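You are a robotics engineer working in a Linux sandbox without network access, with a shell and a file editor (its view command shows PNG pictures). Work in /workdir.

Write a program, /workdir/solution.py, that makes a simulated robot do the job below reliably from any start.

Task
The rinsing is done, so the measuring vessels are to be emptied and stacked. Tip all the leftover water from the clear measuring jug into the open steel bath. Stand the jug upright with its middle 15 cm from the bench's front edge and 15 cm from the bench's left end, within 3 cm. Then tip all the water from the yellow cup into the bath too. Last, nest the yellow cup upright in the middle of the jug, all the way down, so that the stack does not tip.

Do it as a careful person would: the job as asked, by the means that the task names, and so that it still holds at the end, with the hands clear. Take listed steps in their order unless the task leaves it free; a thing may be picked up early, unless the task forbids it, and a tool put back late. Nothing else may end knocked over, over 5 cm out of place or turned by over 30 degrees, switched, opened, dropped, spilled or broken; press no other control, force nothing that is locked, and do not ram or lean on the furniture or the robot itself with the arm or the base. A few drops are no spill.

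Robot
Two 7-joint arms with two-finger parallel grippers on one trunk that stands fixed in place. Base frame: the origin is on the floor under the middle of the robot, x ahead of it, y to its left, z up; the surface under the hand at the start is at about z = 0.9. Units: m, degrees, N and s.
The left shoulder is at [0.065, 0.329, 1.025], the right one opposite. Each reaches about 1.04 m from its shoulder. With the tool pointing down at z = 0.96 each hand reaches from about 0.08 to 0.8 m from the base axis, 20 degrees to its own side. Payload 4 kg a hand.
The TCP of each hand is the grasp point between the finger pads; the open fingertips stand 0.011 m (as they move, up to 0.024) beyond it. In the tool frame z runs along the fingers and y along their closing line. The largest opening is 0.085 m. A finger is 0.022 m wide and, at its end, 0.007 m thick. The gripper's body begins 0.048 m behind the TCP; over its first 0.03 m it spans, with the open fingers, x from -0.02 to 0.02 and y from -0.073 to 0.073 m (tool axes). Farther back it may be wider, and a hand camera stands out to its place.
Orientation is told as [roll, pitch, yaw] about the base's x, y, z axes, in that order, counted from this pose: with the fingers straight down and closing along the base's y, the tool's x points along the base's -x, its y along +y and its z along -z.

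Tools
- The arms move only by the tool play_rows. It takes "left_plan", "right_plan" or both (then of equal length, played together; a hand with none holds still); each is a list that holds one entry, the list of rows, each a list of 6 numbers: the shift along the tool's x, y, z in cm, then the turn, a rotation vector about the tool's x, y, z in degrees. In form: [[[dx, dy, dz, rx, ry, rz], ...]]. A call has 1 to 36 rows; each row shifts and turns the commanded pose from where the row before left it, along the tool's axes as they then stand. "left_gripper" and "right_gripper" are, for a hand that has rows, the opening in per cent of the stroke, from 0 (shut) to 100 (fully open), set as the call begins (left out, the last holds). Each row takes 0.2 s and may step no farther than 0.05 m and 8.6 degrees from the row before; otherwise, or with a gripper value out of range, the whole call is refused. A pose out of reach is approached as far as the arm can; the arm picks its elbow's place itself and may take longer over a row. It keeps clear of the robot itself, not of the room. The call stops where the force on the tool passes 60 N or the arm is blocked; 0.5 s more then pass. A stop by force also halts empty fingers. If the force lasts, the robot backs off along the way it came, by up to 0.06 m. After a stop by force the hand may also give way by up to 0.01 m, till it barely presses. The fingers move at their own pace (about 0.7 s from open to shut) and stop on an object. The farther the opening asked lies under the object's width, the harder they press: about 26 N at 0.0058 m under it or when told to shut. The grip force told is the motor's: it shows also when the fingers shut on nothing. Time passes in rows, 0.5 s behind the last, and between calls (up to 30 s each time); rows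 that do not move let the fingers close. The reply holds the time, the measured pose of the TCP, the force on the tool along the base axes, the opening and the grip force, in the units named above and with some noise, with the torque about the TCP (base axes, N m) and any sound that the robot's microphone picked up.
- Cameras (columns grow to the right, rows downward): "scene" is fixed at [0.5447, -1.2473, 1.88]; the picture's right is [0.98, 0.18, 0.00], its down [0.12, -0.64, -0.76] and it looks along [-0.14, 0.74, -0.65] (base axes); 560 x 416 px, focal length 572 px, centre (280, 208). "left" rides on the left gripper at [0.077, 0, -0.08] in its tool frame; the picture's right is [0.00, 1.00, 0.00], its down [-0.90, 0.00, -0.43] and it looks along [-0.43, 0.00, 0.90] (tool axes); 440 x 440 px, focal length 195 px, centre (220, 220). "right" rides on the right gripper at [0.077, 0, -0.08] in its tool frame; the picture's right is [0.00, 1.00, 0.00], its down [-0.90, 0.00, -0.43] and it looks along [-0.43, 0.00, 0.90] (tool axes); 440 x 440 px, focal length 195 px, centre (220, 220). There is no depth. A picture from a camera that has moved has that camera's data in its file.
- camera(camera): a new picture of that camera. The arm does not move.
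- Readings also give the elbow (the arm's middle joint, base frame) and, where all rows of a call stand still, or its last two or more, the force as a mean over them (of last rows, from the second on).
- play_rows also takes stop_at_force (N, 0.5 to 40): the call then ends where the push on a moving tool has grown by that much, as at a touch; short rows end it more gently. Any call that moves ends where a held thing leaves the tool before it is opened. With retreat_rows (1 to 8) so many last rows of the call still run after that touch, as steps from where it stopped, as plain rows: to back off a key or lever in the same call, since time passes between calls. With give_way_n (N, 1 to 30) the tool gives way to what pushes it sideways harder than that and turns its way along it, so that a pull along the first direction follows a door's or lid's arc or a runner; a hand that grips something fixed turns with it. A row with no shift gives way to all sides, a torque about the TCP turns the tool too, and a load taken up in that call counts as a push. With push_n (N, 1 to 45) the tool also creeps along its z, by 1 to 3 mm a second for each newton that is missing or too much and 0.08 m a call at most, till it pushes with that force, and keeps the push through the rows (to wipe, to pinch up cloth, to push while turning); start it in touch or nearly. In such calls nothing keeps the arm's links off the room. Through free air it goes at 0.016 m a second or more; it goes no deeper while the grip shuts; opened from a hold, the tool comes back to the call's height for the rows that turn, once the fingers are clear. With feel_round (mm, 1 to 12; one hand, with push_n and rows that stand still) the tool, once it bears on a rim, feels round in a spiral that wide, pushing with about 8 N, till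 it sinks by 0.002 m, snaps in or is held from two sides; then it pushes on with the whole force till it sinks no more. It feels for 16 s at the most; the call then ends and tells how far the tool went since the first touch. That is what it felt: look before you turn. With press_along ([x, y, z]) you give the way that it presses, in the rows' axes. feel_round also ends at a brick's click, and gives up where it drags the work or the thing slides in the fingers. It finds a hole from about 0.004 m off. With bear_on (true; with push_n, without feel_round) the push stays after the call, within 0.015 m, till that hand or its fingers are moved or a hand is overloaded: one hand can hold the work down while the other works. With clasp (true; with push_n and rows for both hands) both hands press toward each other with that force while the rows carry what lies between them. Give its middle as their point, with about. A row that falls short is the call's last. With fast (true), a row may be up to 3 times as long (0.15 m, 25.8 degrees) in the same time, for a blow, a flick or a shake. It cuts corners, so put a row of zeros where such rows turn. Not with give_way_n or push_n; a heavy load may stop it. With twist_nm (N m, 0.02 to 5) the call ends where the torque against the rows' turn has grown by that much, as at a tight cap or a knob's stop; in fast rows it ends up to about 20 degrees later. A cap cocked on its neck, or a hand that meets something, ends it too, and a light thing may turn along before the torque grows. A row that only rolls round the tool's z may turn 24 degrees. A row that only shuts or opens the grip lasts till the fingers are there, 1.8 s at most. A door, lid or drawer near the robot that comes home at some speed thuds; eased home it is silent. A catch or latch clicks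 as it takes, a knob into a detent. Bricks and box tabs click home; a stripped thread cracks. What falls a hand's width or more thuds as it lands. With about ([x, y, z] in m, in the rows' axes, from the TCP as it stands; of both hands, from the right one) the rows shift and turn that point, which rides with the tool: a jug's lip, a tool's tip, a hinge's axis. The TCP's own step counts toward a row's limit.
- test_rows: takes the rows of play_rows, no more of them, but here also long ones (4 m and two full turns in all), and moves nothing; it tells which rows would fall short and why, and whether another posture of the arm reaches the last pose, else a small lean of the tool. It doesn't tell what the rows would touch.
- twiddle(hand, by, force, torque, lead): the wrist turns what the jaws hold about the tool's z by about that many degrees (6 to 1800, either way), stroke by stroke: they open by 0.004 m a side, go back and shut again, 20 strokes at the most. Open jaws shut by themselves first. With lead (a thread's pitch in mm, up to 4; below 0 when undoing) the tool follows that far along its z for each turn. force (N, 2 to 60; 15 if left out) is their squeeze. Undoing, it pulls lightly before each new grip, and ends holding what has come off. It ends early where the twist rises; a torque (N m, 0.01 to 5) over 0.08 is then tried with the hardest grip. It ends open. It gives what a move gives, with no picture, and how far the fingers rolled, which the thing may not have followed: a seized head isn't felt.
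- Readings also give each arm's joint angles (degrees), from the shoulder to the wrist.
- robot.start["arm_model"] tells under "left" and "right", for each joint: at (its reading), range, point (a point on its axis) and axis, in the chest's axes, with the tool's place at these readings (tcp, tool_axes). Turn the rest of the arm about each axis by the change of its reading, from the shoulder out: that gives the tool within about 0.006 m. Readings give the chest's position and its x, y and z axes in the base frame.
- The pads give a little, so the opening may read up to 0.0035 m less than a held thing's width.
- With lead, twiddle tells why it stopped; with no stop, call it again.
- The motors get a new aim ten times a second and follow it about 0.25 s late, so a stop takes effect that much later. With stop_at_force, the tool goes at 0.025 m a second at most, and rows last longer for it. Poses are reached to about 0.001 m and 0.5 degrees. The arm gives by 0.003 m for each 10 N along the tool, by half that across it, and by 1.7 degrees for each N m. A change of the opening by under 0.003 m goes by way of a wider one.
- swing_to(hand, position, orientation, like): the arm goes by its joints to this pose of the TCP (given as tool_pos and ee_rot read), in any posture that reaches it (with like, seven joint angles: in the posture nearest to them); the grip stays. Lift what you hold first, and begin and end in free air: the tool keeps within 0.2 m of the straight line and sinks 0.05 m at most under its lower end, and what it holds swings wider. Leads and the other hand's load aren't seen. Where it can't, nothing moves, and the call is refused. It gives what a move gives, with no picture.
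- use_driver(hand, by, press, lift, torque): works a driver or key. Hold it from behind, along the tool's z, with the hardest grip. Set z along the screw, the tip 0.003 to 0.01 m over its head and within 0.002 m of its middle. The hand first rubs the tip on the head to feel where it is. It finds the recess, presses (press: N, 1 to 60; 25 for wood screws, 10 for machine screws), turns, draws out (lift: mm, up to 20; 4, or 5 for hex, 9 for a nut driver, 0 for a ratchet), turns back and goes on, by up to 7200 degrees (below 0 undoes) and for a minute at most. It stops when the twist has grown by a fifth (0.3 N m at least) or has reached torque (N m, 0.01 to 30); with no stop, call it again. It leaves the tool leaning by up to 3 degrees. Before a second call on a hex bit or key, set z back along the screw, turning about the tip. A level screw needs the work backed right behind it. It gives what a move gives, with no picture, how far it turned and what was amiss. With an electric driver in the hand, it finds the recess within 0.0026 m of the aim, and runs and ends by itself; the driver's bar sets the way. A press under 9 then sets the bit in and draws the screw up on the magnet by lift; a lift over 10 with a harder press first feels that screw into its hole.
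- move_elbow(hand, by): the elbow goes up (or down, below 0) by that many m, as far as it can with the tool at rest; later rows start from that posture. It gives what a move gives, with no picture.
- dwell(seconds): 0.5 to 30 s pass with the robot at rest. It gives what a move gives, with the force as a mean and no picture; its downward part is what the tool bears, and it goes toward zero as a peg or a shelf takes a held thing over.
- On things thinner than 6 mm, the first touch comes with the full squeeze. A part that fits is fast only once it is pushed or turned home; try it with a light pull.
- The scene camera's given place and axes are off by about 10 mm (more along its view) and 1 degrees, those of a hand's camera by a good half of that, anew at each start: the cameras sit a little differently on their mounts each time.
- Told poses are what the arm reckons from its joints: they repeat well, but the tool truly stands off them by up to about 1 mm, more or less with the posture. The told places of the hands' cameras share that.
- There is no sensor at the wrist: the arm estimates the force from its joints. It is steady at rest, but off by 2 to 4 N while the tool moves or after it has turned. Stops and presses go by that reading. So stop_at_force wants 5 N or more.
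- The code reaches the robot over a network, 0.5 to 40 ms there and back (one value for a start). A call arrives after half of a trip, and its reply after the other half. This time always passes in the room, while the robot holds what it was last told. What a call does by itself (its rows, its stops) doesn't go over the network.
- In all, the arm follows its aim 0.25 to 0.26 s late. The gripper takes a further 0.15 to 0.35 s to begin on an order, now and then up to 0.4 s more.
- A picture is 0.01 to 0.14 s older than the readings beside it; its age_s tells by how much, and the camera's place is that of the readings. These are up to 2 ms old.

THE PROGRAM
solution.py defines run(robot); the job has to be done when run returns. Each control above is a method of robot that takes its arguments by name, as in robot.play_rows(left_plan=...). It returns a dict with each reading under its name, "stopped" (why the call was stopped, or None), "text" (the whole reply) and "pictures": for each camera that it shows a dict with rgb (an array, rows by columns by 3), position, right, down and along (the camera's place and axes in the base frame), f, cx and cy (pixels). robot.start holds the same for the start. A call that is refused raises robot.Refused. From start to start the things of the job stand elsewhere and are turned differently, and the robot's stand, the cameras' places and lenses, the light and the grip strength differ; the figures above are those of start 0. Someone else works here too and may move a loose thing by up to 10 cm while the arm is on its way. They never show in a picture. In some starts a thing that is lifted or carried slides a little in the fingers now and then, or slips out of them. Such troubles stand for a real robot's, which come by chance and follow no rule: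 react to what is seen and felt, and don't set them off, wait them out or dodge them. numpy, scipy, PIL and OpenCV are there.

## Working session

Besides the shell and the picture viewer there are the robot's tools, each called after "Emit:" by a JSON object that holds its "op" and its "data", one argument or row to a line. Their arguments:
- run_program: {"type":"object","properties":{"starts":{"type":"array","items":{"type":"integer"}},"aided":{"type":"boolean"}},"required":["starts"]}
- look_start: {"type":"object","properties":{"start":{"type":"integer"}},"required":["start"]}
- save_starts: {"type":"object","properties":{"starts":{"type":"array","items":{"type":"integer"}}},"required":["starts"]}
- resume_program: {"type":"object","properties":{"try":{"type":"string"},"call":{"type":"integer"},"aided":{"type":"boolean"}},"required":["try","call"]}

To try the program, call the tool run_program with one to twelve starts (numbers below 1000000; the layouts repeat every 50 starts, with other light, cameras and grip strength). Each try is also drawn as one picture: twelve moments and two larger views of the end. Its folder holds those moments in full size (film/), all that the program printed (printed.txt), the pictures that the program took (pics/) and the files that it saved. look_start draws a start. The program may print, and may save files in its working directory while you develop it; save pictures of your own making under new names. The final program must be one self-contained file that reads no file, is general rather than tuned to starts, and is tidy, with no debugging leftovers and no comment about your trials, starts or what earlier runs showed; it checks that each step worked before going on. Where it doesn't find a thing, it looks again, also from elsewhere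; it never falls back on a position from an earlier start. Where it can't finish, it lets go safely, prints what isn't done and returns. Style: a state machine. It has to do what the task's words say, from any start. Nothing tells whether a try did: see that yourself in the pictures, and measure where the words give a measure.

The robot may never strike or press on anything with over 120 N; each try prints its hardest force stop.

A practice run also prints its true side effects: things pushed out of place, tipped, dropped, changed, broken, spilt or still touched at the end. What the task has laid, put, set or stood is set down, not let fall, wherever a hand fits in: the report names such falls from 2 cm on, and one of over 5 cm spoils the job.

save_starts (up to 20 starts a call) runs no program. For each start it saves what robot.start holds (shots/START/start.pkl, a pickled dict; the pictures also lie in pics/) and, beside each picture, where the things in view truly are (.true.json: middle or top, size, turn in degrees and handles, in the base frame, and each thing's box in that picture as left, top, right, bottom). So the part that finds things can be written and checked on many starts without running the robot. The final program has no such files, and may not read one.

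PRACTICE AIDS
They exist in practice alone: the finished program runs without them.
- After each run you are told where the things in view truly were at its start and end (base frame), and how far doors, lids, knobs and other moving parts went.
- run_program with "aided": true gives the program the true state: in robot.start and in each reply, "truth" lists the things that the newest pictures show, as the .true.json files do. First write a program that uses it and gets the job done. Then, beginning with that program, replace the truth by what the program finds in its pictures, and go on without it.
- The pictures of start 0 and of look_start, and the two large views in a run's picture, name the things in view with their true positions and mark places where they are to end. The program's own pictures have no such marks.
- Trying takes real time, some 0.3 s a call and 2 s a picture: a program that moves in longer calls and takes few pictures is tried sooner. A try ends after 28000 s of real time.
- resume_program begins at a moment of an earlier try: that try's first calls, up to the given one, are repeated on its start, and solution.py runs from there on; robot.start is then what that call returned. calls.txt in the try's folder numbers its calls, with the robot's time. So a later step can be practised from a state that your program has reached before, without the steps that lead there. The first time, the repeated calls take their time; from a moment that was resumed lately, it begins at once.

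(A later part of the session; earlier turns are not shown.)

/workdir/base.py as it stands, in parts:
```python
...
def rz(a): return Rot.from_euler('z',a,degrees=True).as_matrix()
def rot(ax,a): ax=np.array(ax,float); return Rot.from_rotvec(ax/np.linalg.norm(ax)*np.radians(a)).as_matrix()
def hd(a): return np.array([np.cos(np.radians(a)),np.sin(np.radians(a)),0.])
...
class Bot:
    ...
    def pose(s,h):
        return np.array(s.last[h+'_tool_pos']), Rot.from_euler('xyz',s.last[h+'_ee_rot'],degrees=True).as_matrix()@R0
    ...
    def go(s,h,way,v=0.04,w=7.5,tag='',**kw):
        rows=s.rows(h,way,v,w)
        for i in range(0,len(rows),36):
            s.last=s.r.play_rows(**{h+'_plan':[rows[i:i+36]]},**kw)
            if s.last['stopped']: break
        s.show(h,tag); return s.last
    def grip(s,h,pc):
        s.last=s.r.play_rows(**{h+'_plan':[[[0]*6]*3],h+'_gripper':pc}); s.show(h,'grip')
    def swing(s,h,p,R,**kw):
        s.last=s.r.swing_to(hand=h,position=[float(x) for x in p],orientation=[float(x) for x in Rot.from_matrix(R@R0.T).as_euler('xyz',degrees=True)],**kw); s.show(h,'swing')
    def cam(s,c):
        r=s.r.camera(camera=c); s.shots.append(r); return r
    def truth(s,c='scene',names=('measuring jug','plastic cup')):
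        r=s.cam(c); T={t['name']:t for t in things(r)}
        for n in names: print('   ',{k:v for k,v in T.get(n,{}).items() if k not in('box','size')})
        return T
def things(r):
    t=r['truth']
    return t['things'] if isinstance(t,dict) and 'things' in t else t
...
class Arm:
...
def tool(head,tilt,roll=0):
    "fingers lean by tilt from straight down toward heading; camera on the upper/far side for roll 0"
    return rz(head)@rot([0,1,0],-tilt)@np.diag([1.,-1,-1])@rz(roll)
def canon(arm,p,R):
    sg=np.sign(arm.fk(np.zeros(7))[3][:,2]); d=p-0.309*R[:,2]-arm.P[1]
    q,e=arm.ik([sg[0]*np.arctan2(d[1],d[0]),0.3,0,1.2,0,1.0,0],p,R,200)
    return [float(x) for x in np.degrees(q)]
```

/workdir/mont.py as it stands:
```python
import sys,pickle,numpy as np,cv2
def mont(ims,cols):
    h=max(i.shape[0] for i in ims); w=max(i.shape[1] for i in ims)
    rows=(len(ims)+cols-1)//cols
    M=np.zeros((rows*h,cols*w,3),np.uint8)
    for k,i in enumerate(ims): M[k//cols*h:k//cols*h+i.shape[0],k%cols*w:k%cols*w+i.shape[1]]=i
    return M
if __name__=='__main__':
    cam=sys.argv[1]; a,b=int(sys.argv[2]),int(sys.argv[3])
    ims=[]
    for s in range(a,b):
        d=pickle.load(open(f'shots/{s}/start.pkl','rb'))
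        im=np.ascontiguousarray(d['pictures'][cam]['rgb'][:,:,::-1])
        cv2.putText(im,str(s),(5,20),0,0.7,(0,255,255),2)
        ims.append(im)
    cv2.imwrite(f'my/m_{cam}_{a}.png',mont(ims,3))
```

View /workdir/my/a.png

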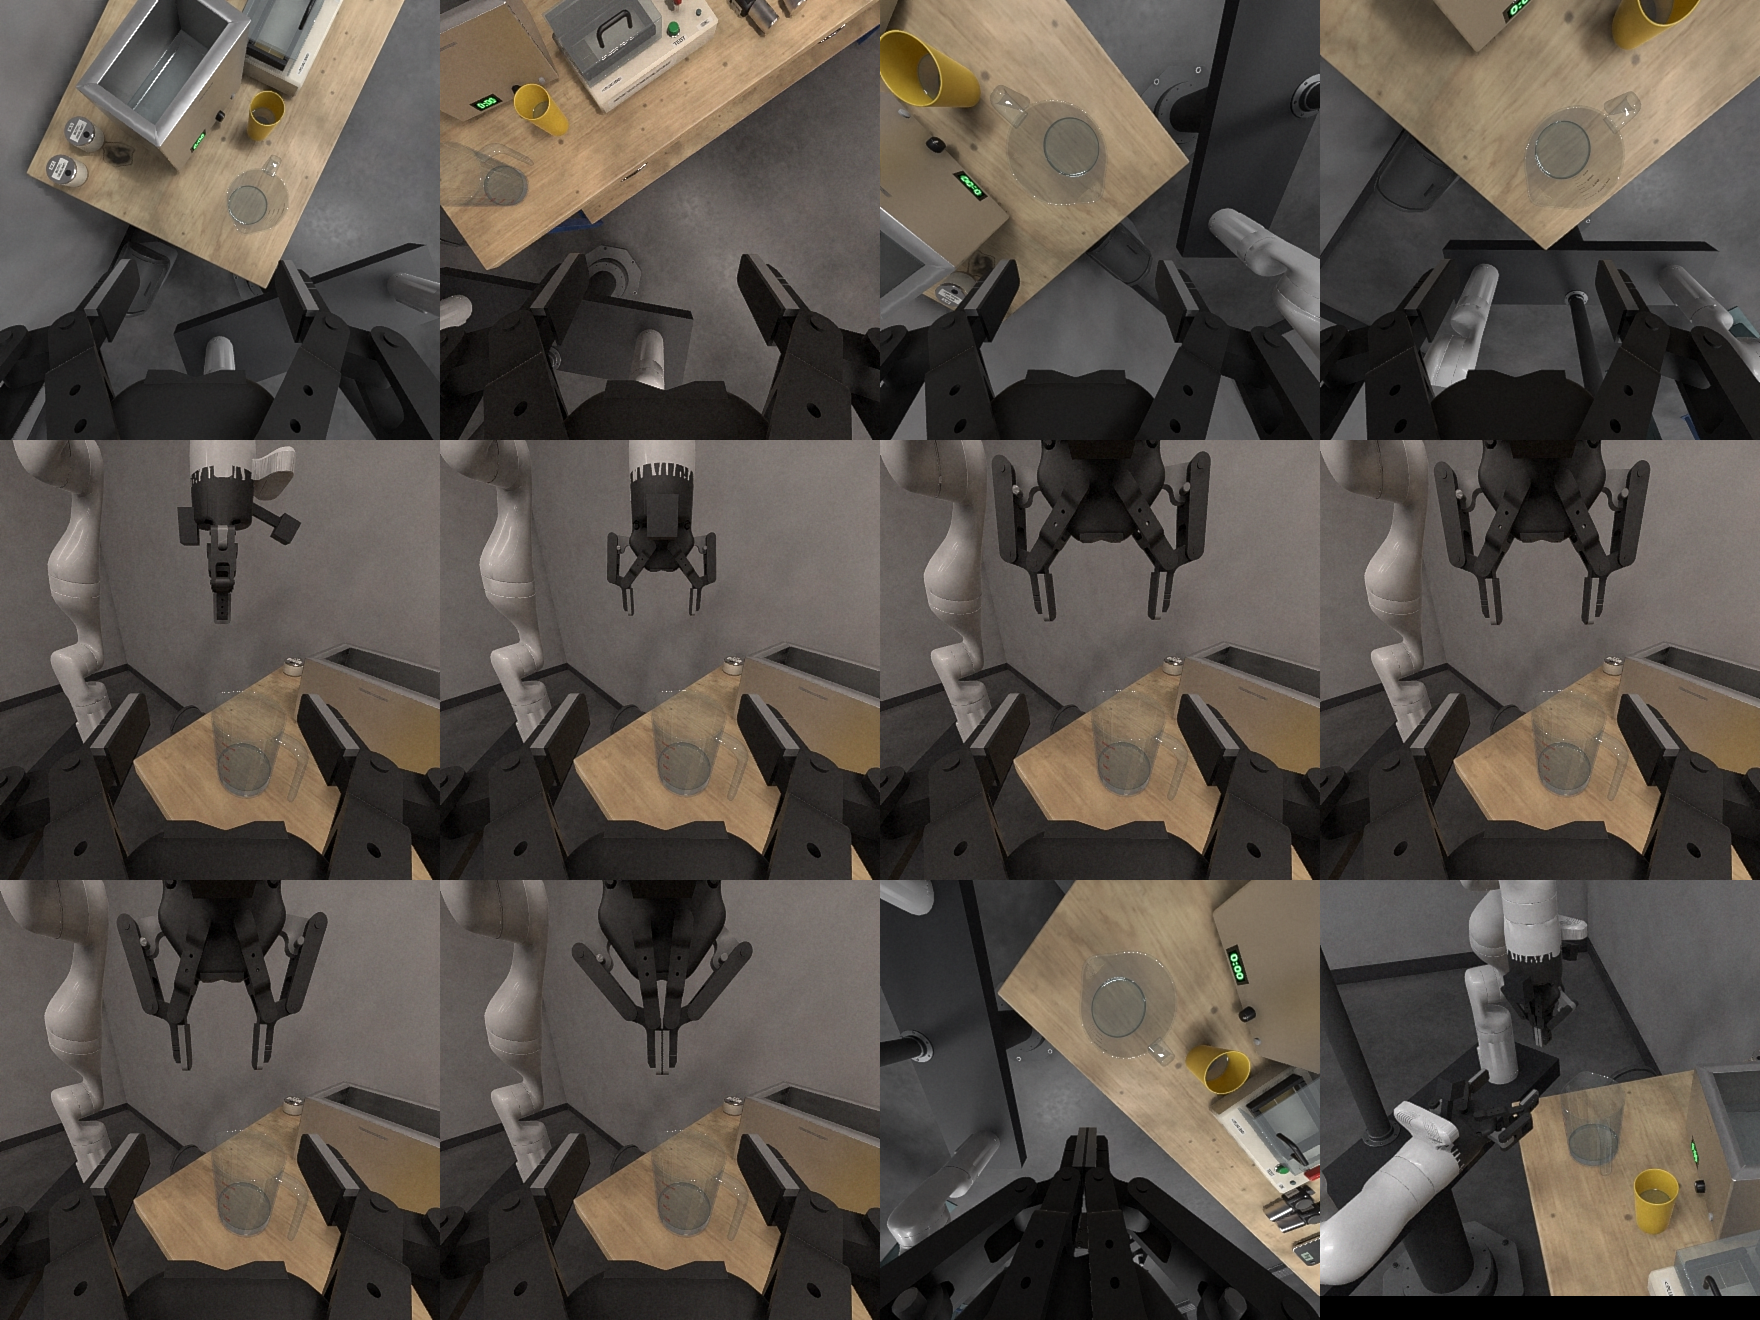

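```bash
cd /workdir; cat > vis.py <<'E'
from base import *
from mont import mont
def proj(pic,X):
    d=X-pic['position']; z=d@pic['along']
    return np.stack([pic['cx']+pic['f']*(d@pic['right'])/z-0.5,pic['cy']+pic['f']*(d@pic['down'])/z-0.5],-1)
def rect(pic,o,u,v,ur,vr,res,grid=0.01,gain=1):
    a=np.arange(ur[0],ur[1],res); b=np.arange(vr[0],vr[1],res)
    X=o+a[None,:,None]*u+b[:,None,None]*v; uv=proj(pic,X).astype(np.float32)
    im=cv2.remap(np.ascontiguousarray(pic['rgb'][:,:,::-1]),uv[...,0],uv[...,1],cv2.INTER_CUBIC)
    im=np.clip(im*float(gain),0,255).astype(np.uint8)
    if grid:
        ov=im.copy()
        for k in range(int(np.ceil(ur[0]/grid)),int(ur[1]/grid)+1):
            x=int(round((k*grid-ur[0])/res)); cv2.line(ov,(x,0),(x,9999),(0,255,255) if k%5==0 else (255,255,0),1)
            if k%5==0: cv2.putText(im,str(int(k*grid*1000)),(x+2,12),0,.4,(0,0,255),1);cv2.putText(ov,str(int(k*grid*1000)),(x+2,12),0,.4,(0,0,255),1)
        for k in range(int(np.ceil(vr[0]/grid)),int(vr[1]/grid)+1):
            x=int(round((k*grid-vr[0])/res)); cv2.line(ov,(0,x),(9999,x),(0,255,255) if k%5==0 else (255,255,0),1)
            if k%5==0: cv2.putText(im,str(int(k*grid*1000)),(2,x-2),0,.4,(0,0,255),1);cv2.putText(ov,str(int(k*grid*1000)),(2,x-2),0,.4,(0,0,255),1)
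        im=cv2.addWeighted(im,.75,ov,.25,0)
    return im
E
python3 - <<'E'
from vis import *
shots,log,am=pickle.load(open('runs/004_start14/shots.pkl','rb'))
X=np.array([1.,0,0]); ims=[]
s=shots[5]; ims.append(rect(s['pictures']['right'],np.array(s['left_tool_pos']),X,-Z,(-.11,.13),(-.22,.03),0.0005,gain=1.8))
for i in (8,9,10):
    s=shots[i]; ims.append(rect(s['pictures']['right'],np.array(s['left_tool_pos'])-[0,.011,0],X,-Z,(-.085,.085),(-.13,.04),0.00035,gain=2))
s=shots[0]; ims.append(rect(s['pictures']['left'],np.array([.78,.179,1.08]),hd(-55),hd(-145),(-.17,.17),(-.15,.15),0.0007))
d=pickle.load(open('shots/39/start.pkl','rb')); ims.append(rect(d['pictures']['scene'],np.array([.411,.089,.9])-.015*hd(-45),hd(-45),-Z,(-.12,.12),(-.2,.05),0.0005,gain=1.3))
cv2.imwrite('my/a.png',mont(ims,3))
E
```

```text
Traceback (most recent call last):
  File "<stdin>", line 4, in <module>
KeyError: 'left_tool_pos'
```

View /workdir/my/a.png

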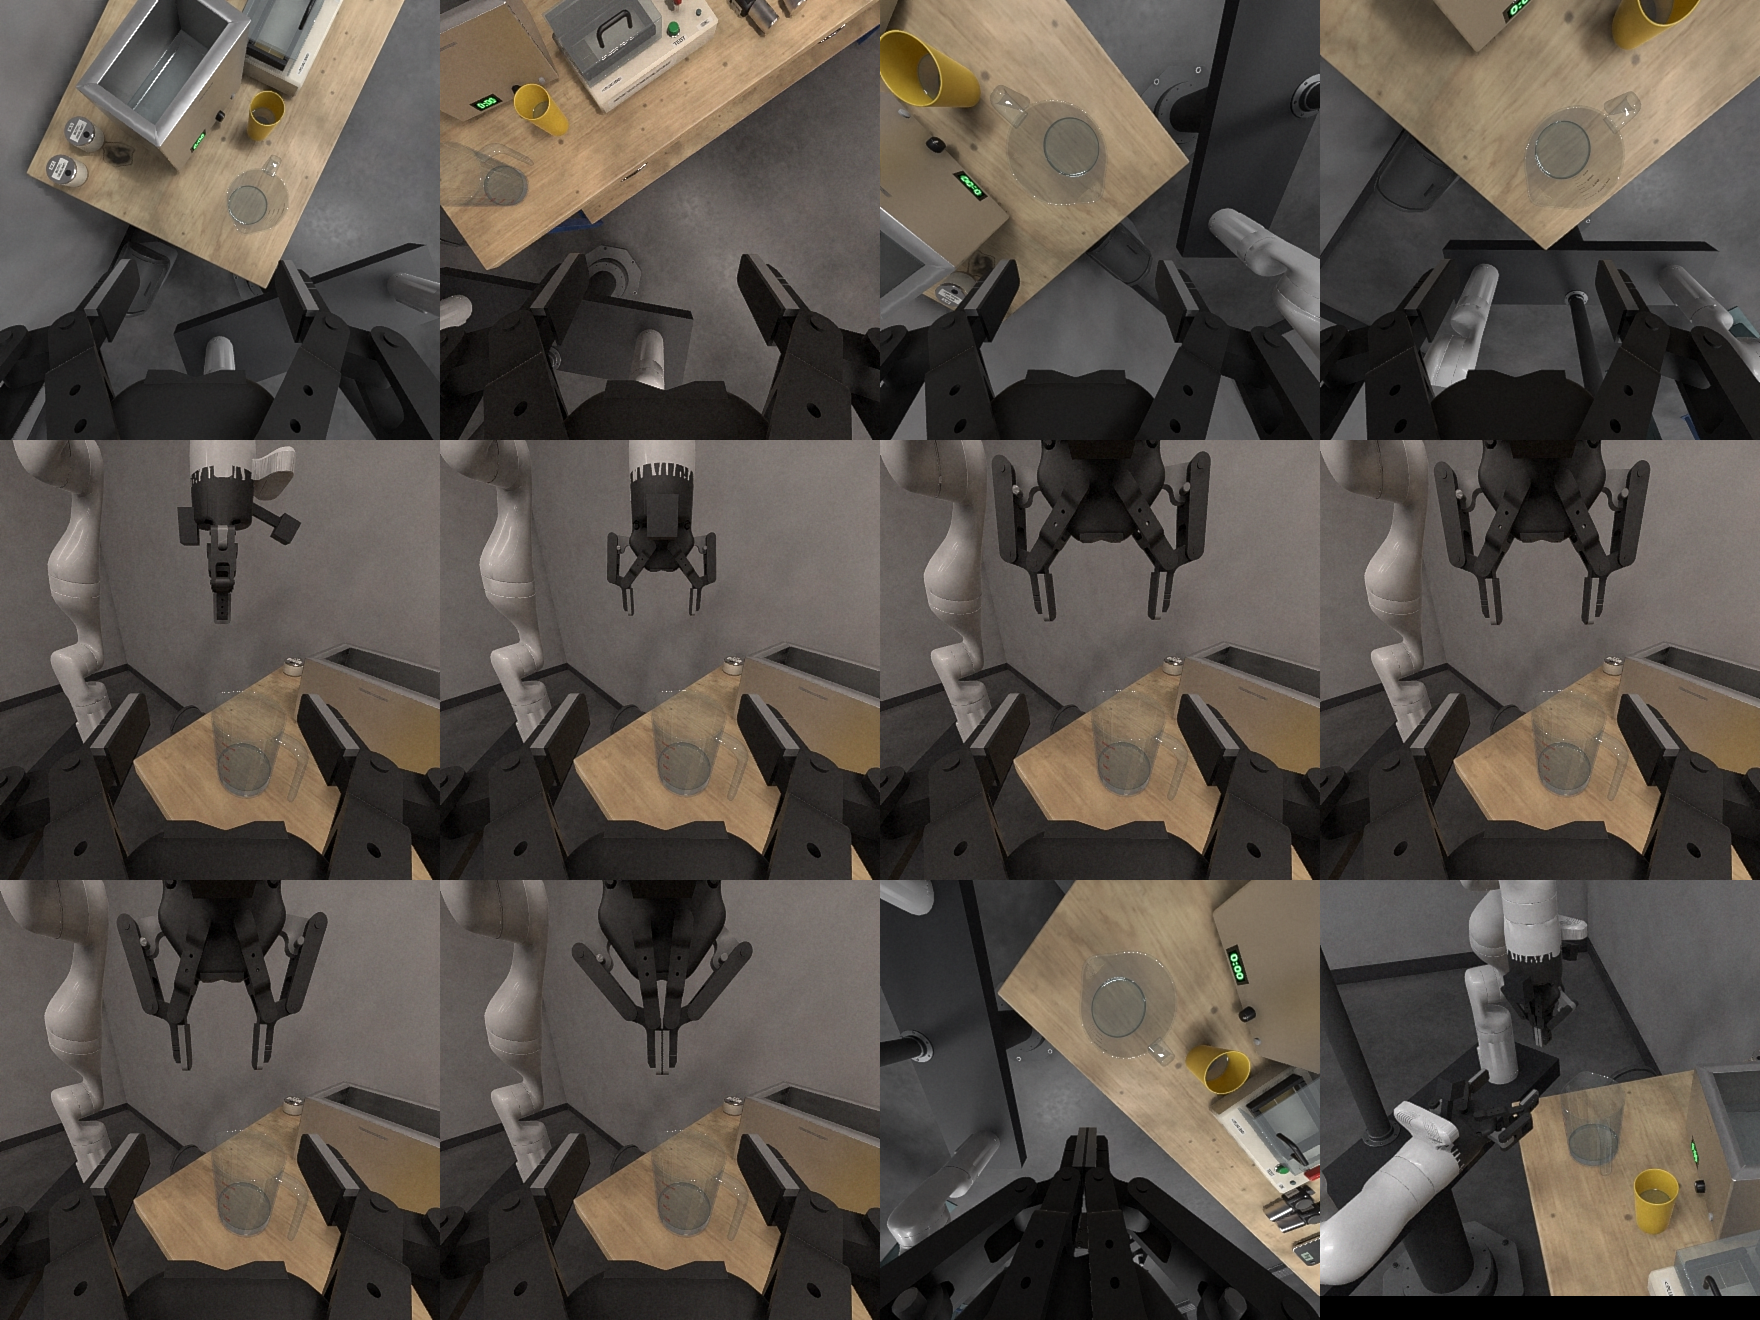

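```bash
cd /workdir; python3 - <<'E'
from vis import *
shots,log,am=pickle.load(open('runs/004_start14/shots.pkl','rb'))
print(shots[0].keys(),shots[0]['text'])
X=np.array([1.,0,0]); ims=[]
s=shots[5]; ims.append(rect(s['pictures']['right'],np.array([0.4504, 0.1502, 1.1995]),X,-Z,(-.11,.13),(-.22,.03),0.0005,gain=1.8))
for i in (8,9,10):
    s=shots[i]; ims.append(rect(s['pictures']['right'],np.array([0.4495, 0.0257, 1.2234])-[0,.011,0],X,-Z,(-.085,.085),(-.13,.04),0.00035,gain=2))
s=shots[0]; ims.append(rect(s['pictures']['left'],np.array([.78,.179,1.08]),hd(-55),hd(-145),(-.17,.17),(-.15,.15),0.0007))
d=pickle.load(open('shots/39/start.pkl','rb')); ims.append(rect(d['pictures']['scene'],np.array([.411,.089,.9])-.015*hd(-45),hd(-45),-Z,(-.12,.12),(-.2,.05),0.0005,gain=1.3))
cv2.imwrite('my/b.png',mont(ims,3))
E
```

```text
dict_keys(['stopped', 'text', 'taken', 'truth', 'pictures']) taken
```

View /workdir/my/b.png

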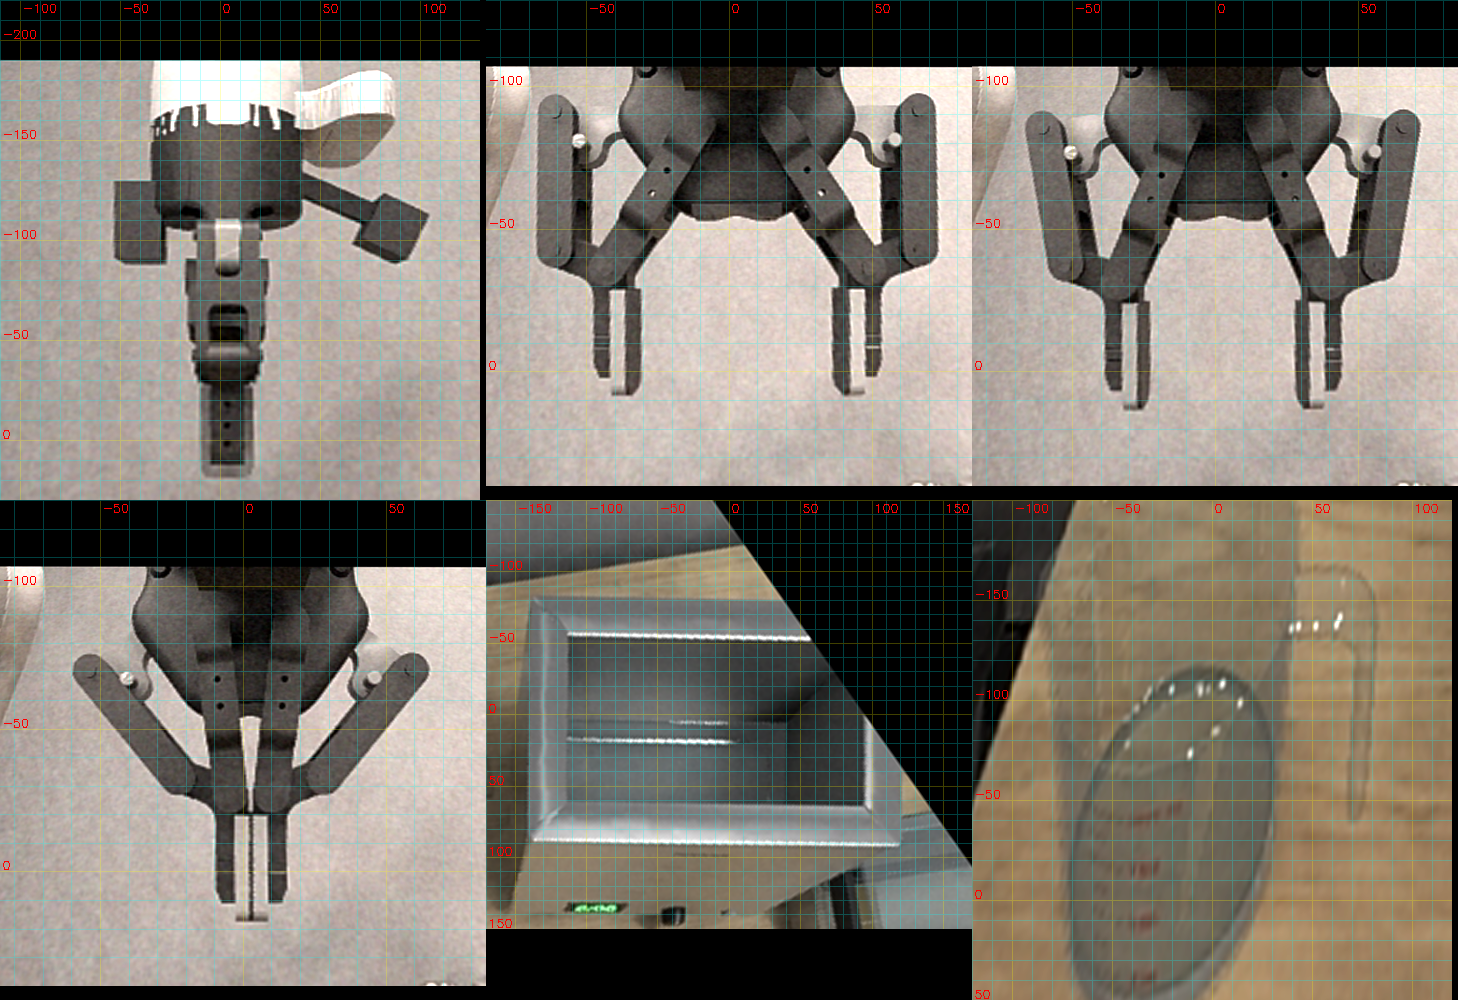

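```bash
cd /workdir; cat > e2.py <<'E'
def run(robot):
    b=Bot(robot); A={h:Arm(robot.start['arm_model'][h]) for h in ('left','right')}
    def sw(h,p,R):
        p=np.array(p); q=canon(A[h],p,R); b.swing(h,p,R,like=q)
    T={t['name']:t for t in things(robot.start)}
    J=T['measuring jug']; jug=np.array(J['centre'])-0.015*hd(J['yaw']); jug[2]=.9
    cup=np.array(T['plastic cup']['centre']); cup[2]=.9
    bath=np.array(T['ultrasonic bath']['centre']); bath[2]=1.08
    h='left'
    sw('right',[0.62,-0.2,1.2],tool(60,85))
    def extra():
        for k in b.last:
            if not k.startswith(('left_','right_','chest')) and k not in('text','truth','pictures','stopped','time_s'): print('   >>',k,b.last[k])
    def pour(o,gp,gR,l,r,H,yaw,zs):
        lip=r*hd(l)+H*Z
        def at(phi,z):
            R=rz(yaw)@rot(np.cross(Z,hd(l)),phi); p=bath+z*Z-R@lip
            return p+R@gp,R@gR
        b.go(h,[(o+gp+0.03*Z,gR)],v=0.01,tag='lift'); extra(); b.truth('left')
        up=(o+gp+0.2*Z,gR)
        b.go(h,[up,at(*zs[0])],v=0.02,w=4,tag='carry'); extra(); b.truth('left')
        for a in zs[1:]:
            b.go(h,[at(*a)],v=0.02,w=2,tag='tilt%d'%a[0]); extra(); b.truth('right'); b.cam('left')
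        b.last=robot.dwell(seconds=2); extra()
        b.go(h,[at(*a) for a in zs[::-1]]+[up,(o+gp+0.012*Z,gR)],v=0.025,w=6); b.truth('left')
        b.go(h,[(o+gp-0.01*Z,gR)],v=0.002,stop_at_force=5,tag='down'); extra(); b.truth('left')
    head=-20; pin=head+90
    gR=rot(np.cross(Z,hd(pin)),4)@tool(head,40); gp=0.058*hd(pin)+0.133*Z
    sw(h,jug+gp+0.12*Z,gR); b.grip(h,45); b.cam('left')
    b.go(h,[(jug+gp,gR)],v=0.02); b.truth('left'); b.grip(h,0); b.truth('left')
    pour(jug,gp,gR,pin+180,0.06,0.145,20,[(0,.17),(45,.09),(70,.05),(80,.04),(90,.03),(105,.03)])
    b.grip(h,45); b.go(h,[(jug+gp+0.12*Z,gR)]); b.truth('left')
    head=-25
    gR=tool(-10,50); gp=0.075*Z-0.005*gR[:,2]
    h='left'
    b.go('left',[(np.array([0.45,0.4,1.25]),tool(-30,70))])
    h='right'; gR=tool(35,50); gp=0.075*Z-0.005*gR[:,2]
    b.go(h,[(cup+gp-0.1*gR[:,2]+0.08*Z,gR),(cup+gp-0.08*gR[:,2],gR)]); b.truth(h)
    b.go(h,[(cup+gp,gR)],v=0.02); b.truth(h); b.grip(h,0); b.truth(h)
    pour(cup,gp,gR,35+75,0.036,0.1,0,[(0,.12),(45,.07),(60,.06),(75,.06),(90,.06),(105,.06)])
    b.grip(h,100); b.go(h,[(cup+gp-0.1*gR[:,2],gR)]); b.truth(h)
    pickle.dump((b.shots),open('shots.pkl','wb'))
E
cat base.py e2.py > solution.py
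```

```text
(no output)
```

Emit:
{"op": "run_program", "data": {
  "starts": [23],
  "aided": true
}}

```text
start 23: the program ran to its end; ended at 104 s after 71 calls; force stops 0; side effects: none; picture: runs/005_start23/film.png
truly, at the start (base frame, m): measuring jug middle [0.476, 0.099, 0.972], turned -45.0 degrees; ultrasonic bath middle [0.699, 0.142, 0.99], turned -32.0 degrees; plastic cup middle [0.602, -0.206, 0.95], turned -2.0 degrees; sealant tin middle [0.695, 0.412, 0.925], turned -45.0 degrees; sealant tin middle [0.766, 0.342, 0.925], turned -45.0 degrees
truly, at the end (base frame, m): measuring jug middle [0.478, 0.1, 0.972], turned -44.0 degrees; ultrasonic bath middle [0.699, 0.142, 0.99], turned -32.0 degrees; fitting bench top top [1.329, -0.509, 0.9], turned -45.0 degrees; plastic cup middle [0.601, -0.206, 0.95], turned -1.0 degrees; tester lid middle [0.819, -0.15, 0.995], turned to -0.0 degrees (shut 0.0, open 100.0); ultrasonic bath timer knob middle [0.676, 0.043, 0.932], turned to 0.0 degrees (shut 0.0, open 270.0); green test button middle [0.872, -0.281, 0.959], slid to -0.0 (shut 0.0, open 0.004); ultrasonic bath power button middle [0.73, 0.015, 0.926], slid to -0.0 (shut 0.0, open 0.002); sealant tin middle [0.695, 0.412, 0.925], turned -45.0 degrees; tester power switch middle [0.937, -0.265, 0.974], turned to 0.0 degrees (shut 0.0, open 90.0)
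truly, parts that move: tester lid turns from 0 (shut) to 100 (open) degrees: -0 at the start, -0 to -0 on the way, -0 at the end; ultrasonic bath timer knob turns from 0 (shut) to 270 (open) degrees: 0 at the start, 0 to 0 on the way, 0 at the end; left fitting bench drawer slides from 0 (shut) to 465 (open) mm: 0 at the start, 0 to 0 on the way, 0 at the end; green test button slides from 0 (shut) to 4 (open) mm: -0 at the start, -0 to -0 on the way, -0 at the end; tester power switch turns from 0 (shut) to 90 (open) degrees: 0 at the start, 0 to 0 on the way, 0 at the end; ultrasonic bath power button slides from 0 (shut) to 2 (open) mm: -0 at the start, -0 to -0 on the way, -0 at the end; gauge needle turns from 0 (shut) to 270 (open) degrees: 0 at the start, 0 to 0 on the way, 0 at the end
name': 'plastic cup', 'centre': [0.717, 0.096, 1.175], 'yaw': 21.0, 'tilt': 90, 'foot_top_z': [1.128, 1.222]}
tilt105 t 85.9 stop None p [0.6996, 0.1301, 1.182] r [88.6, -21.1, -111.8] F [1.4, -0.2, 1.8] T [0.28, 0.5, -0.36] w 0.0718 35.7 q [68.3, 62.1, 35.3, 38.6, 59.6, 69.4, 16.5]
   >> right joints allow a turn about the tool's z of [200.0, -160.0]
    {'name': 'measuring jug', 'centre': [0.478, 0.1, 0.972], 'yaw': -44.0, 'tilt': 0, 'foot_top_z': [0.9, 1.045], 'handles': [[0.536, 0.045, 0.98]]}
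    {'name': 'plastic cup', 'centre': [0.713, 0.105, 1.188], 'yaw': 26.0, 'tilt': 105, 'foot_top_z': [1.13, 1.247]}
 t 98.4 stop None p [0.5977, -0.2089, 0.9909] r [0.2, 49.9, -144.8] F [2.2, 0.7, 1.3] T [0.23, 0.77, 0.01] w 0.0718 35.5 q [-32.1, 23.5, -38.4, 118.6, -88.4, 12.9, 120.1]
    {'name': 'measuring jug', 'centre': [0.478, 0.1, 0.972], 'yaw': -44.0, 'tilt': 0, 'foot_top_z': [0.9, 1.045], 'handles': [[0.536, 0.045, 0.98]]}
    {'name': 'plastic cup', 'centre': [0.601, -0.206, 0.963], 'yaw': -1.0, 'tilt': 0, 'foot_top_z': [0.913, 1.013]}
down t 100.8 stop stopped in row 9 (right hand): the force on the tool changed by as much as was asked; the commanded pose now lies on the row's line, as far along as the tool got p [0.598, -0.2083, 0.9779] r [0.2, 49.9, -144.7] F [-1.3, 0.7, -0.5] T [0.13, -0.17, -0.12] w 0.0718 35.3 q [-30.7, 25.0, -37.0, 119.5, -98.8, 13.0, 131.2]
   >> right joints allow a turn about the tool's z of [360.0, -40.0]
   >> stopped in row 9 (right hand) the force on the tool changed by as much as was asked; the commanded pose now lies on the row's line, as far along as the tool got
    {'name': 'measuring jug', 'centre': [0.478, 0.1, 0.972], 'yaw': -44.0, 'tilt': 0, 'foot_top_z': [0.9, 1.045], 'handles': [[0.536, 0.045, 0.98]]}
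    {'name': 'plastic cup', 'centre': [0.601, -0.205, 0.95], 'yaw': -1.0, 'tilt': 0, 'foot_top_z': [0.9, 1.0]}
grip t 102.6 stop None p [0.5981, -0.2084, 0.9779] r [0.2, 49.9, -144.7] F [-1.7, 0.1, -1.0] T [0.13, -0.25, -0.09] w 0.0851 0.1 q [-30.7, 24.9, -37.0, 119.5, -98.8, 13.0, 131.3]
 t 103.8 stop None p [0.5358, -0.2532, 1.0419] r [0.1, 50.1, -145.3] F [-1.1, 0.1, -1.7] T [0.25, -0.28, -0.13] w 0.0851 0.0 q [-42.3, 8.5, -33.8, 123.1, -71.0, 29.9, 103.0]
    {'name': 'measuring jug', 'centre': [0.478, 0.1, 0.972], 'yaw': -44.0, 'tilt': 0, 'foot_top_z': [0.9, 1.045], 'handles': [[0.536, 0.045, 0.98]]}
    {'name': 'plastic cup', 'centre': [0.601, -0.206, 0.95], 'yaw': -1.0, 'tilt': 0, 'foot_top_z': [0.9, 1.0]}
```

```bash
cd /workdir; grep -v 'allow a turn' runs/005_start23/printed.txt | grep -v 'plastic cup' | head -32 | sed -e "s/'handles.*//; s/ q \[.*//; s/'name': //; s/the force on.*got//" | cut -c1-170; python3 - <<'E'
from vis import *
shots=pickle.load(open('runs/005_start23/shots.pkl','rb'))
ims=[cv2.resize(list(s['pictures'].values())[0]['rgb'][:,:440,::-1],(330,330),interpolation=cv2.INTER_AREA) for s in shots]
print(len(ims))
cv2.imwrite('my/a.png',mont([ims[i] for i in (0,2,4,7,9,13,14,17,18,20,22,23,25,27,35)],5))
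E
```

```text
swing t 7.7 stop None p [0.6202, -0.2, 1.2] r [1.8, 84.9, -118.2] F [0.9, -2.2, 1.9] T [0.29, 0.59, 0.22] w 0.0851 0.1
swing t 15.4 stop None p [0.4855, 0.1646, 1.1528] r [5.4, 40.0, 163.5] F [-1.5, 2.5, 2.4] T [-0.35, -0.16, -0.43] w 0.0851 0.1
grip t 17.3 stop None p [0.4852, 0.1643, 1.1529] r [5.4, 40.0, 163.5] F [-1.7, 2.6, 2.4] T [-0.36, -0.12, -0.54] w 0.0385 0.1
 t 19.1 stop None p [0.4849, 0.1649, 1.0324] r [5.2, 39.6, 163.4] F [-1.3, 2.8, 1.9] T [-0.42, -0.08, -0.56] w 0.0385 0.1
    {'measuring jug', 'centre': [0.476, 0.099, 0.972], 'yaw': -45.0, 'tilt': 0, 'foot_top_z': [0.9, 1.045], 
grip t 20.9 stop None p [0.4855, 0.1646, 1.0333] r [5.3, 39.5, 163.4] F [-1.9, 1.4, 1.3] T [-0.35, -0.16, -0.52] w 0.0078 37.7
    {'measuring jug', 'centre': [0.477, 0.101, 0.973], 'yaw': -45.0, 'tilt': 1, 'foot_top_z': [0.899, 1.047], 
lift t 22.1 stop None p [0.485, 0.1644, 1.0627] r [4.7, 40.1, 163.0] F [-1.6, 1.9, -2.8] T [-0.23, -0.34, -0.57] w 0.0078 38.4
    {'measuring jug', 'centre': [0.477, 0.102, 1.002], 'yaw': -45.0, 'tilt': 1, 'foot_top_z': [0.929, 1.076], 
carry t 27.0 stop None p [0.6991, 0.2605, 1.2378] r [5.3, 40.2, -176.5] F [-0.5, 1.7, -2.6] T [-0.21, -0.31, -0.5] w 0.0078 38.3
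    {'measuring jug', 'centre': [0.714, 0.198, 1.178], 'yaw': -25.0, 'tilt': 1, 'foot_top_z': [1.104, 1.252], 
tilt45 t 32.2 stop None p [0.699, 0.2327, 1.2469] r [-48.3, 29.3, 150.9] F [-3.3, 2.2, 4.2] T [-0.4, -0.43, -0.76] w 0.0078 37.9
    {'measuring jug', 'centre': [0.713, 0.23, 1.161], 'yaw': -19.0, 'tilt': 44, 'foot_top_z': [1.046, 1.275], 
tilt70 t 35.3 stop None p [0.6996, 0.1938, 1.2344] r [-71.2, 14.9, 142.7] F [-3.1, 2.6, 0.1] T [-0.47, -0.15, -0.95] w 0.0078 37.9
    {'measuring jug', 'centre': [0.714, 0.229, 1.156], 'yaw': -10.0, 'tilt': 69, 'foot_top_z': [1.045, 1.266], 
tilt80 t 36.9 stop None p [0.6985, 0.1739, 1.2345] r [-78.9, 8.8, 140.8] F [-3.5, 2.2, -0.2] T [-0.51, -0.26, -0.85] w 0.0078 38.0
    {'measuring jug', 'centre': [0.713, 0.222, 1.163], 'yaw': -6.0, 'tilt': 79, 'foot_top_z': [1.06, 1.266], 
tilt90 t 38.6 stop None p [0.6991, 0.1548, 1.2281] r [-87.0, 2.6, 140.1] F [-2.3, 2.8, 1.0] T [-0.33, 0.11, -0.91] w 0.0078 37.8
    {'measuring jug', 'centre': [0.713, 0.214, 1.166], 'yaw': -1.0, 'tilt': 89, 'foot_top_z': [1.074, 1.258], 
tilt105 t 40.8 stop None p [0.6988, 0.1226, 1.2262] r [-98.7, -7.0, 140.5] F [-3.5, 1.8, 2.1] T [-0.29, 0.14, -0.87] w 0.0078 38.1
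    {'measuring jug', 'centre': [0.713, 0.197, 1.182], 'yaw': 6.0, 'tilt': 104, 'foot_top_z': [1.076, 1.288], 
 t 52.1 stop None p [0.4844, 0.1644, 1.0458] r [5.3, 39.6, 163.3] F [-2.2, 2.0, 0.3] T [-0.14, -0.3, -0.46] w 0.0078 37.8
    {'measuring jug', 'centre': [0.477, 0.101, 0.986], 'yaw': -45.0, 'tilt': 1, 'foot_top_z': [0.912, 1.06], 
down t 54.6 stop stopped in row 10 (left hand):  p [0.4847, 0.1647, 1.0334] r [5.3, 39.6, 163.4] F [0.7, -0.7, 0.5] T [0.05, 0.05, 0.05] w 0.0078 38.1
   >> stopped in row 10 (left hand) 
    {'measuring jug', 'centre': [0.477, 0.101, 0.974], 'yaw': -45.0, 'tilt': 1, 'foot_top_z': [0.899, 1.048], 
grip t 56.3 stop None p [0.4843, 0.1639, 1.0335] r [5.2, 40.0, 163.3] F [0.4, 0.2, 0.3] T [0.0, 0.0, 0.07] w 0.0389 0.0
 t 57.4 stop None p [0.4856, 0.1644, 1.1529] r [4.8, 39.7, 163.2] F [1.4, 0.9, -2.3] T [-0.15, 0.06, -0.24] w 0.0389 0.0
    {'measuring jug', 'centre': [0.478, 0.1, 0.972], 'yaw': -44.0, 'tilt': 0, 'foot_top_z': [0.9, 1.045], 
 t 59.4 stop None p [0.4497, 0.3992, 1.2492] r [0.6, 70.2, 150.5] F [0.7, 0.0, -0.7] T [-0.25, -0.15, -0.02] w 0.0389 0.2
 t 61.7 stop None p [0.5481, -0.2434, 1.0296] r [-0.1, 50.2, -145.0] F [1.4, -0.1, 0.9] T [0.4, 0.62, 0.05] w 0.0851 0.0
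    {'measuring jug', 'centre': [0.478, 0.1, 0.972], 'yaw': -44.0, 'tilt': 0, 'foot_top_z': [0.9, 1.045], 
36
```

View /workdir/my/a.png

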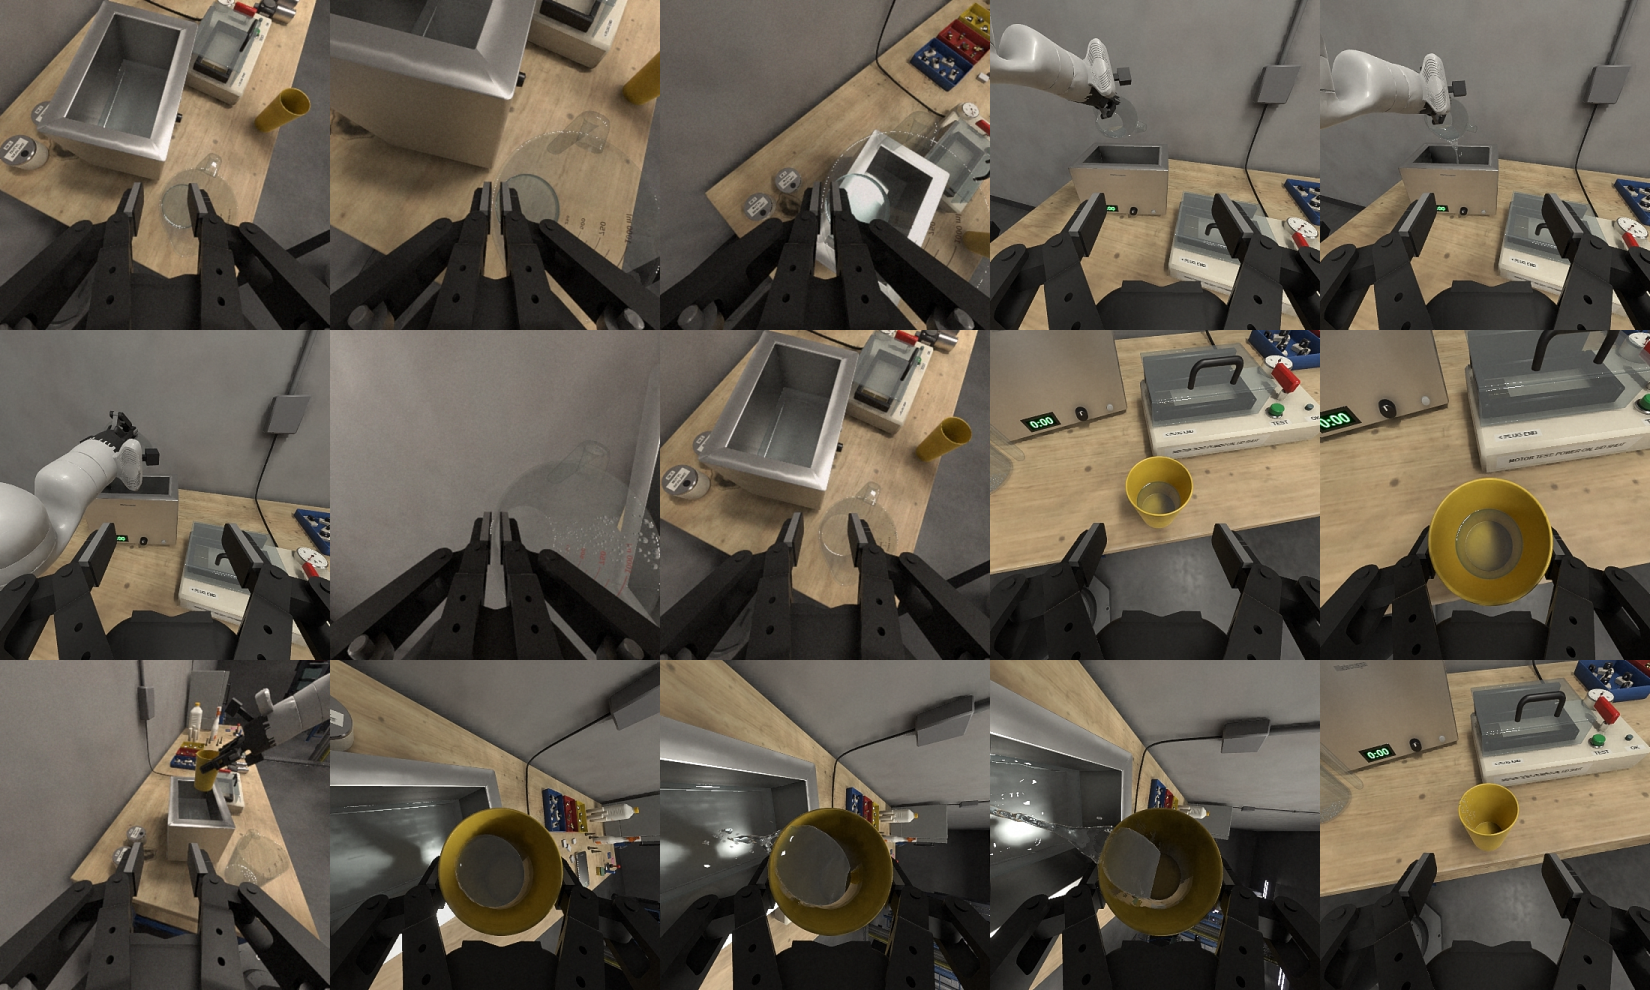

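```bash
cd /workdir; cat > e3.py <<'E'
def run(robot):
    b=Bot(robot); b.last=robot.dwell(seconds=.5); h='right'
    jug=np.array([0.4672,0.1104,.9]); cup=np.array([.601,-.206,.9])
    R=tool(45,0)
    b.go('left',[(np.array([0.36,0.25,1.0]),tool(-50,80))])
    b.go(h,[(cup+0.15*Z+[-.02,-.02,0],tool(40,30)),(cup+0.15*Z,R)]); b.grip(h,20)
    b.go(h,[(cup+0.108*Z,R)],v=.01); b.grip(h,58); b.truth(h,['plastic cup'])
    b.go(h,[(cup+0.12*Z,R)],v=.01); b.truth(h,['plastic cup'])
    b.go(h,[(cup+0.108*Z,R)],v=.01); b.grip(h,20); b.go(h,[(cup+0.15*Z,R)]); b.grip(h,100)
    T=b.truth(h,['plastic cup']); cup[:2]=T['plastic cup']['centre'][:2]
    b.go(h,[(cup+0.107*Z,R)],v=.01); b.cam(h); b.grip(h,0); b.truth(h,['plastic cup'])
    b.go(h,[(cup+0.26*Z,R)],v=.02); b.truth(h,['plastic cup'])
    L=rot(np.cross(Z,hd(45)),-12)
    b.go(h,[(jug+0.165*Z+L@Z*0.107,L@R)],v=.02); b.truth(h)
    b.go(h,[(jug+0.167*Z,R)],v=.01); b.truth(h)
    b.go(h,[(jug+0.135*Z,R)],v=.01); b.truth('left')
    b.go(h,[(jug+0.105*Z,R)],v=.001,stop_at_force=5); b.truth('left'); b.cam(h)
    b.go(h,[(b.pose(h)[0]+0.002*Z,R)],v=.001)
    b.grip(h,95); b.truth('left')
    b.go(h,[(jug+0.2*Z,R)],v=.01); b.truth(h)
    b.go(h,[(jug+0.3*Z-0.12*hd(45),tool(45,25))]); b.truth(h)
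    pickle.dump((b.shots),open('shots.pkl','wb'))
E
cat base.py e3.py > solution.py
```

```text
(no output)
```

Emit:
{"op": "resume_program", "data": {
  "try": "runs/005_start23",
  "call": 70,
  "aided": true
}}

```text
start 23: the program ran to its end; ended at 151 s after 36 calls; force stops 0; side effects: none; picture: runs/006_start23/film.png
truly, at the start (base frame, m): measuring jug middle [0.476, 0.099, 0.972], turned -45.0 degrees; ultrasonic bath middle [0.699, 0.142, 0.99], turned -32.0 degrees; plastic cup middle [0.602, -0.206, 0.95], turned -2.0 degrees; sealant tin middle [0.695, 0.412, 0.925], turned -45.0 degrees; sealant tin middle [0.766, 0.342, 0.925], turned -45.0 degrees
truly, at the end (base frame, m): measuring jug middle [0.478, 0.1, 0.972], turned -44.0 degrees; ultrasonic bath middle [0.699, 0.142, 0.99], turned -32.0 degrees; plastic cup middle [0.465, 0.109, 0.954], turned -5.0 degrees; sealant tin middle [0.695, 0.412, 0.925], turned -45.0 degrees; ultrasonic bath timer knob middle [0.676, 0.043, 0.932], turned to 0.0 degrees (shut 0.0, open 270.0); sealant tin middle [0.766, 0.342, 0.925], turned -45.0 degrees; ultrasonic bath power button middle [0.73, 0.015, 0.926], slid to -0.0 (shut 0.0, open 0.002)
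truly, parts that move: tester lid turns from 0 (shut) to 100 (open) degrees: -0 at the start, -0 to -0 on the way, -0 at the end; ultrasonic bath timer knob turns from 0 (shut) to 270 (open) degrees: 0 at the start, 0 to 0 on the way, 0 at the end; left fitting bench drawer slides from 0 (shut) to 465 (open) mm: 0 at the start, 0 to 0 on the way, 0 at the end; green test button slides from 0 (shut) to 4 (open) mm: -0 at the start, -0 to -0 on the way, -0 at the end; ultrasonic bath power button slides from 0 (shut) to 2 (open) mm: -0 at the start, -0 to -0 on the way, -0 at the end
[0.96, 1.061]}
 t 139.7 stop None p [0.4664, 0.1102, 1.0354] r [0.1, 0.1, -135.0] F [0.6, 3.1, 0.4] T [-0.49, 0.14, 0.15] w 0.0729 37.9 q [44.0, 43.0, -8.7, 45.3, 6.0, 92.0, -5.1]
    {'name': 'measuring jug', 'centre': [0.478, 0.1, 0.972], 'yaw': -44.0, 'tilt': 0, 'foot_top_z': [0.9, 1.045], 'handles': [[0.536, 0.045, 0.98]]}
    {'name': 'plastic cup', 'centre': [0.465, 0.11, 0.978], 'yaw': -3.0, 'tilt': 0, 'foot_top_z': [0.928, 1.028]}
 t 144.5 stop stopped in row 22 (right hand): the force on the tool changed by as much as was asked; the commanded pose now lies on the row's line, as far along as the tool got p [0.4669, 0.1097, 1.0186] r [0.2, 0.0, -135.0] F [-4.0, -3.6, -0.1] T [0.43, -0.64, 0.03] w 0.0729 37.7 q [43.8, 43.1, -8.7, 48.2, 6.1, 89.0, -5.3]
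    {'name': 'measuring jug', 'centre': [0.478, 0.1, 0.973], 'yaw': -44.0, 'tilt': 0, 'foot_top_z': [0.9, 1.046], 'handles': [[0.536, 0.044, 0.979]]}
    {'name': 'plastic cup', 'centre': [0.466, 0.109, 0.961], 'yaw': -3.0, 'tilt': 0, 'foot_top_z': [0.911, 1.012]}
 t 145.7 stop None p [0.4666, 0.11, 1.0198] r [0.1, 0.0, -135.0] F [-2.3, -1.6, -1.6] T [0.22, -0.38, -0.05] w 0.0729 37.6 q [43.8, 43.0, -8.8, 48.1, 6.0, 89.2, -5.2]
grip t 147.2 stop None p [0.467, 0.1096, 1.0205] r [-0.3, 0.0, -134.9] F [-2.5, -2.4, -1.1] T [0.37, -0.38, -0.08] w 0.081 0.0 q [43.5, 43.0, -8.9, 48.0, 5.8, 89.3, -5.0]
    {'name': 'measuring jug', 'centre': [0.478, 0.1, 0.972], 'yaw': -44.0, 'tilt': 0, 'foot_top_z': [0.9, 1.045], 'handles': [[0.536, 0.045, 0.98]]}
    {'name': 'plastic cup', 'centre': [0.465, 0.109, 0.954], 'yaw': -5.0, 'tilt': 0, 'foot_top_z': [0.904, 1.004]}
 t 149.3 stop None p [0.4661, 0.1113, 1.0996] r [0.2, 0.2, -134.9] F [-2.0, -1.2, -1.7] T [0.21, -0.26, -0.14] w 0.081 0.0 q [45.3, 45.1, -8.2, 29.2, 6.2, 105.7, -4.3]
    {'name': 'measuring jug', 'centre': [0.478, 0.1, 0.972], 'yaw': -44.0, 'tilt': 0, 'foot_top_z': [0.9, 1.045], 'handles': [[0.536, 0.045, 0.98]]}
    {'name': 'plastic cup', 'centre': [0.465, 0.109, 0.954], 'yaw': -5.0, 'tilt': 0, 'foot_top_z': [0.904, 1.004]}
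 t 151.0 stop None p [0.3827, 0.0253, 1.2002] r [-0.1, 25.0, -135.0] F [-1.7, -4.9, -0.6] T [0.75, -0.24, -0.1] w 0.081 0.1 q [39.0, 5.5, -10.8, 77.9, 3.0, 71.8, -4.8]
    {'name': 'measuring jug', 'centre': [0.478, 0.1, 0.972], 'yaw': -44.0, 'tilt': 0, 'foot_top_z': [0.9, 1.045], 'handles': [[0.536, 0.045, 0.98]]}
    {'name': 'plastic cup', 'centre': [0.465, 0.109, 0.954], 'yaw': -5.0, 'tilt': 0, 'foot_top_z': [0.904, 1.004]}
```

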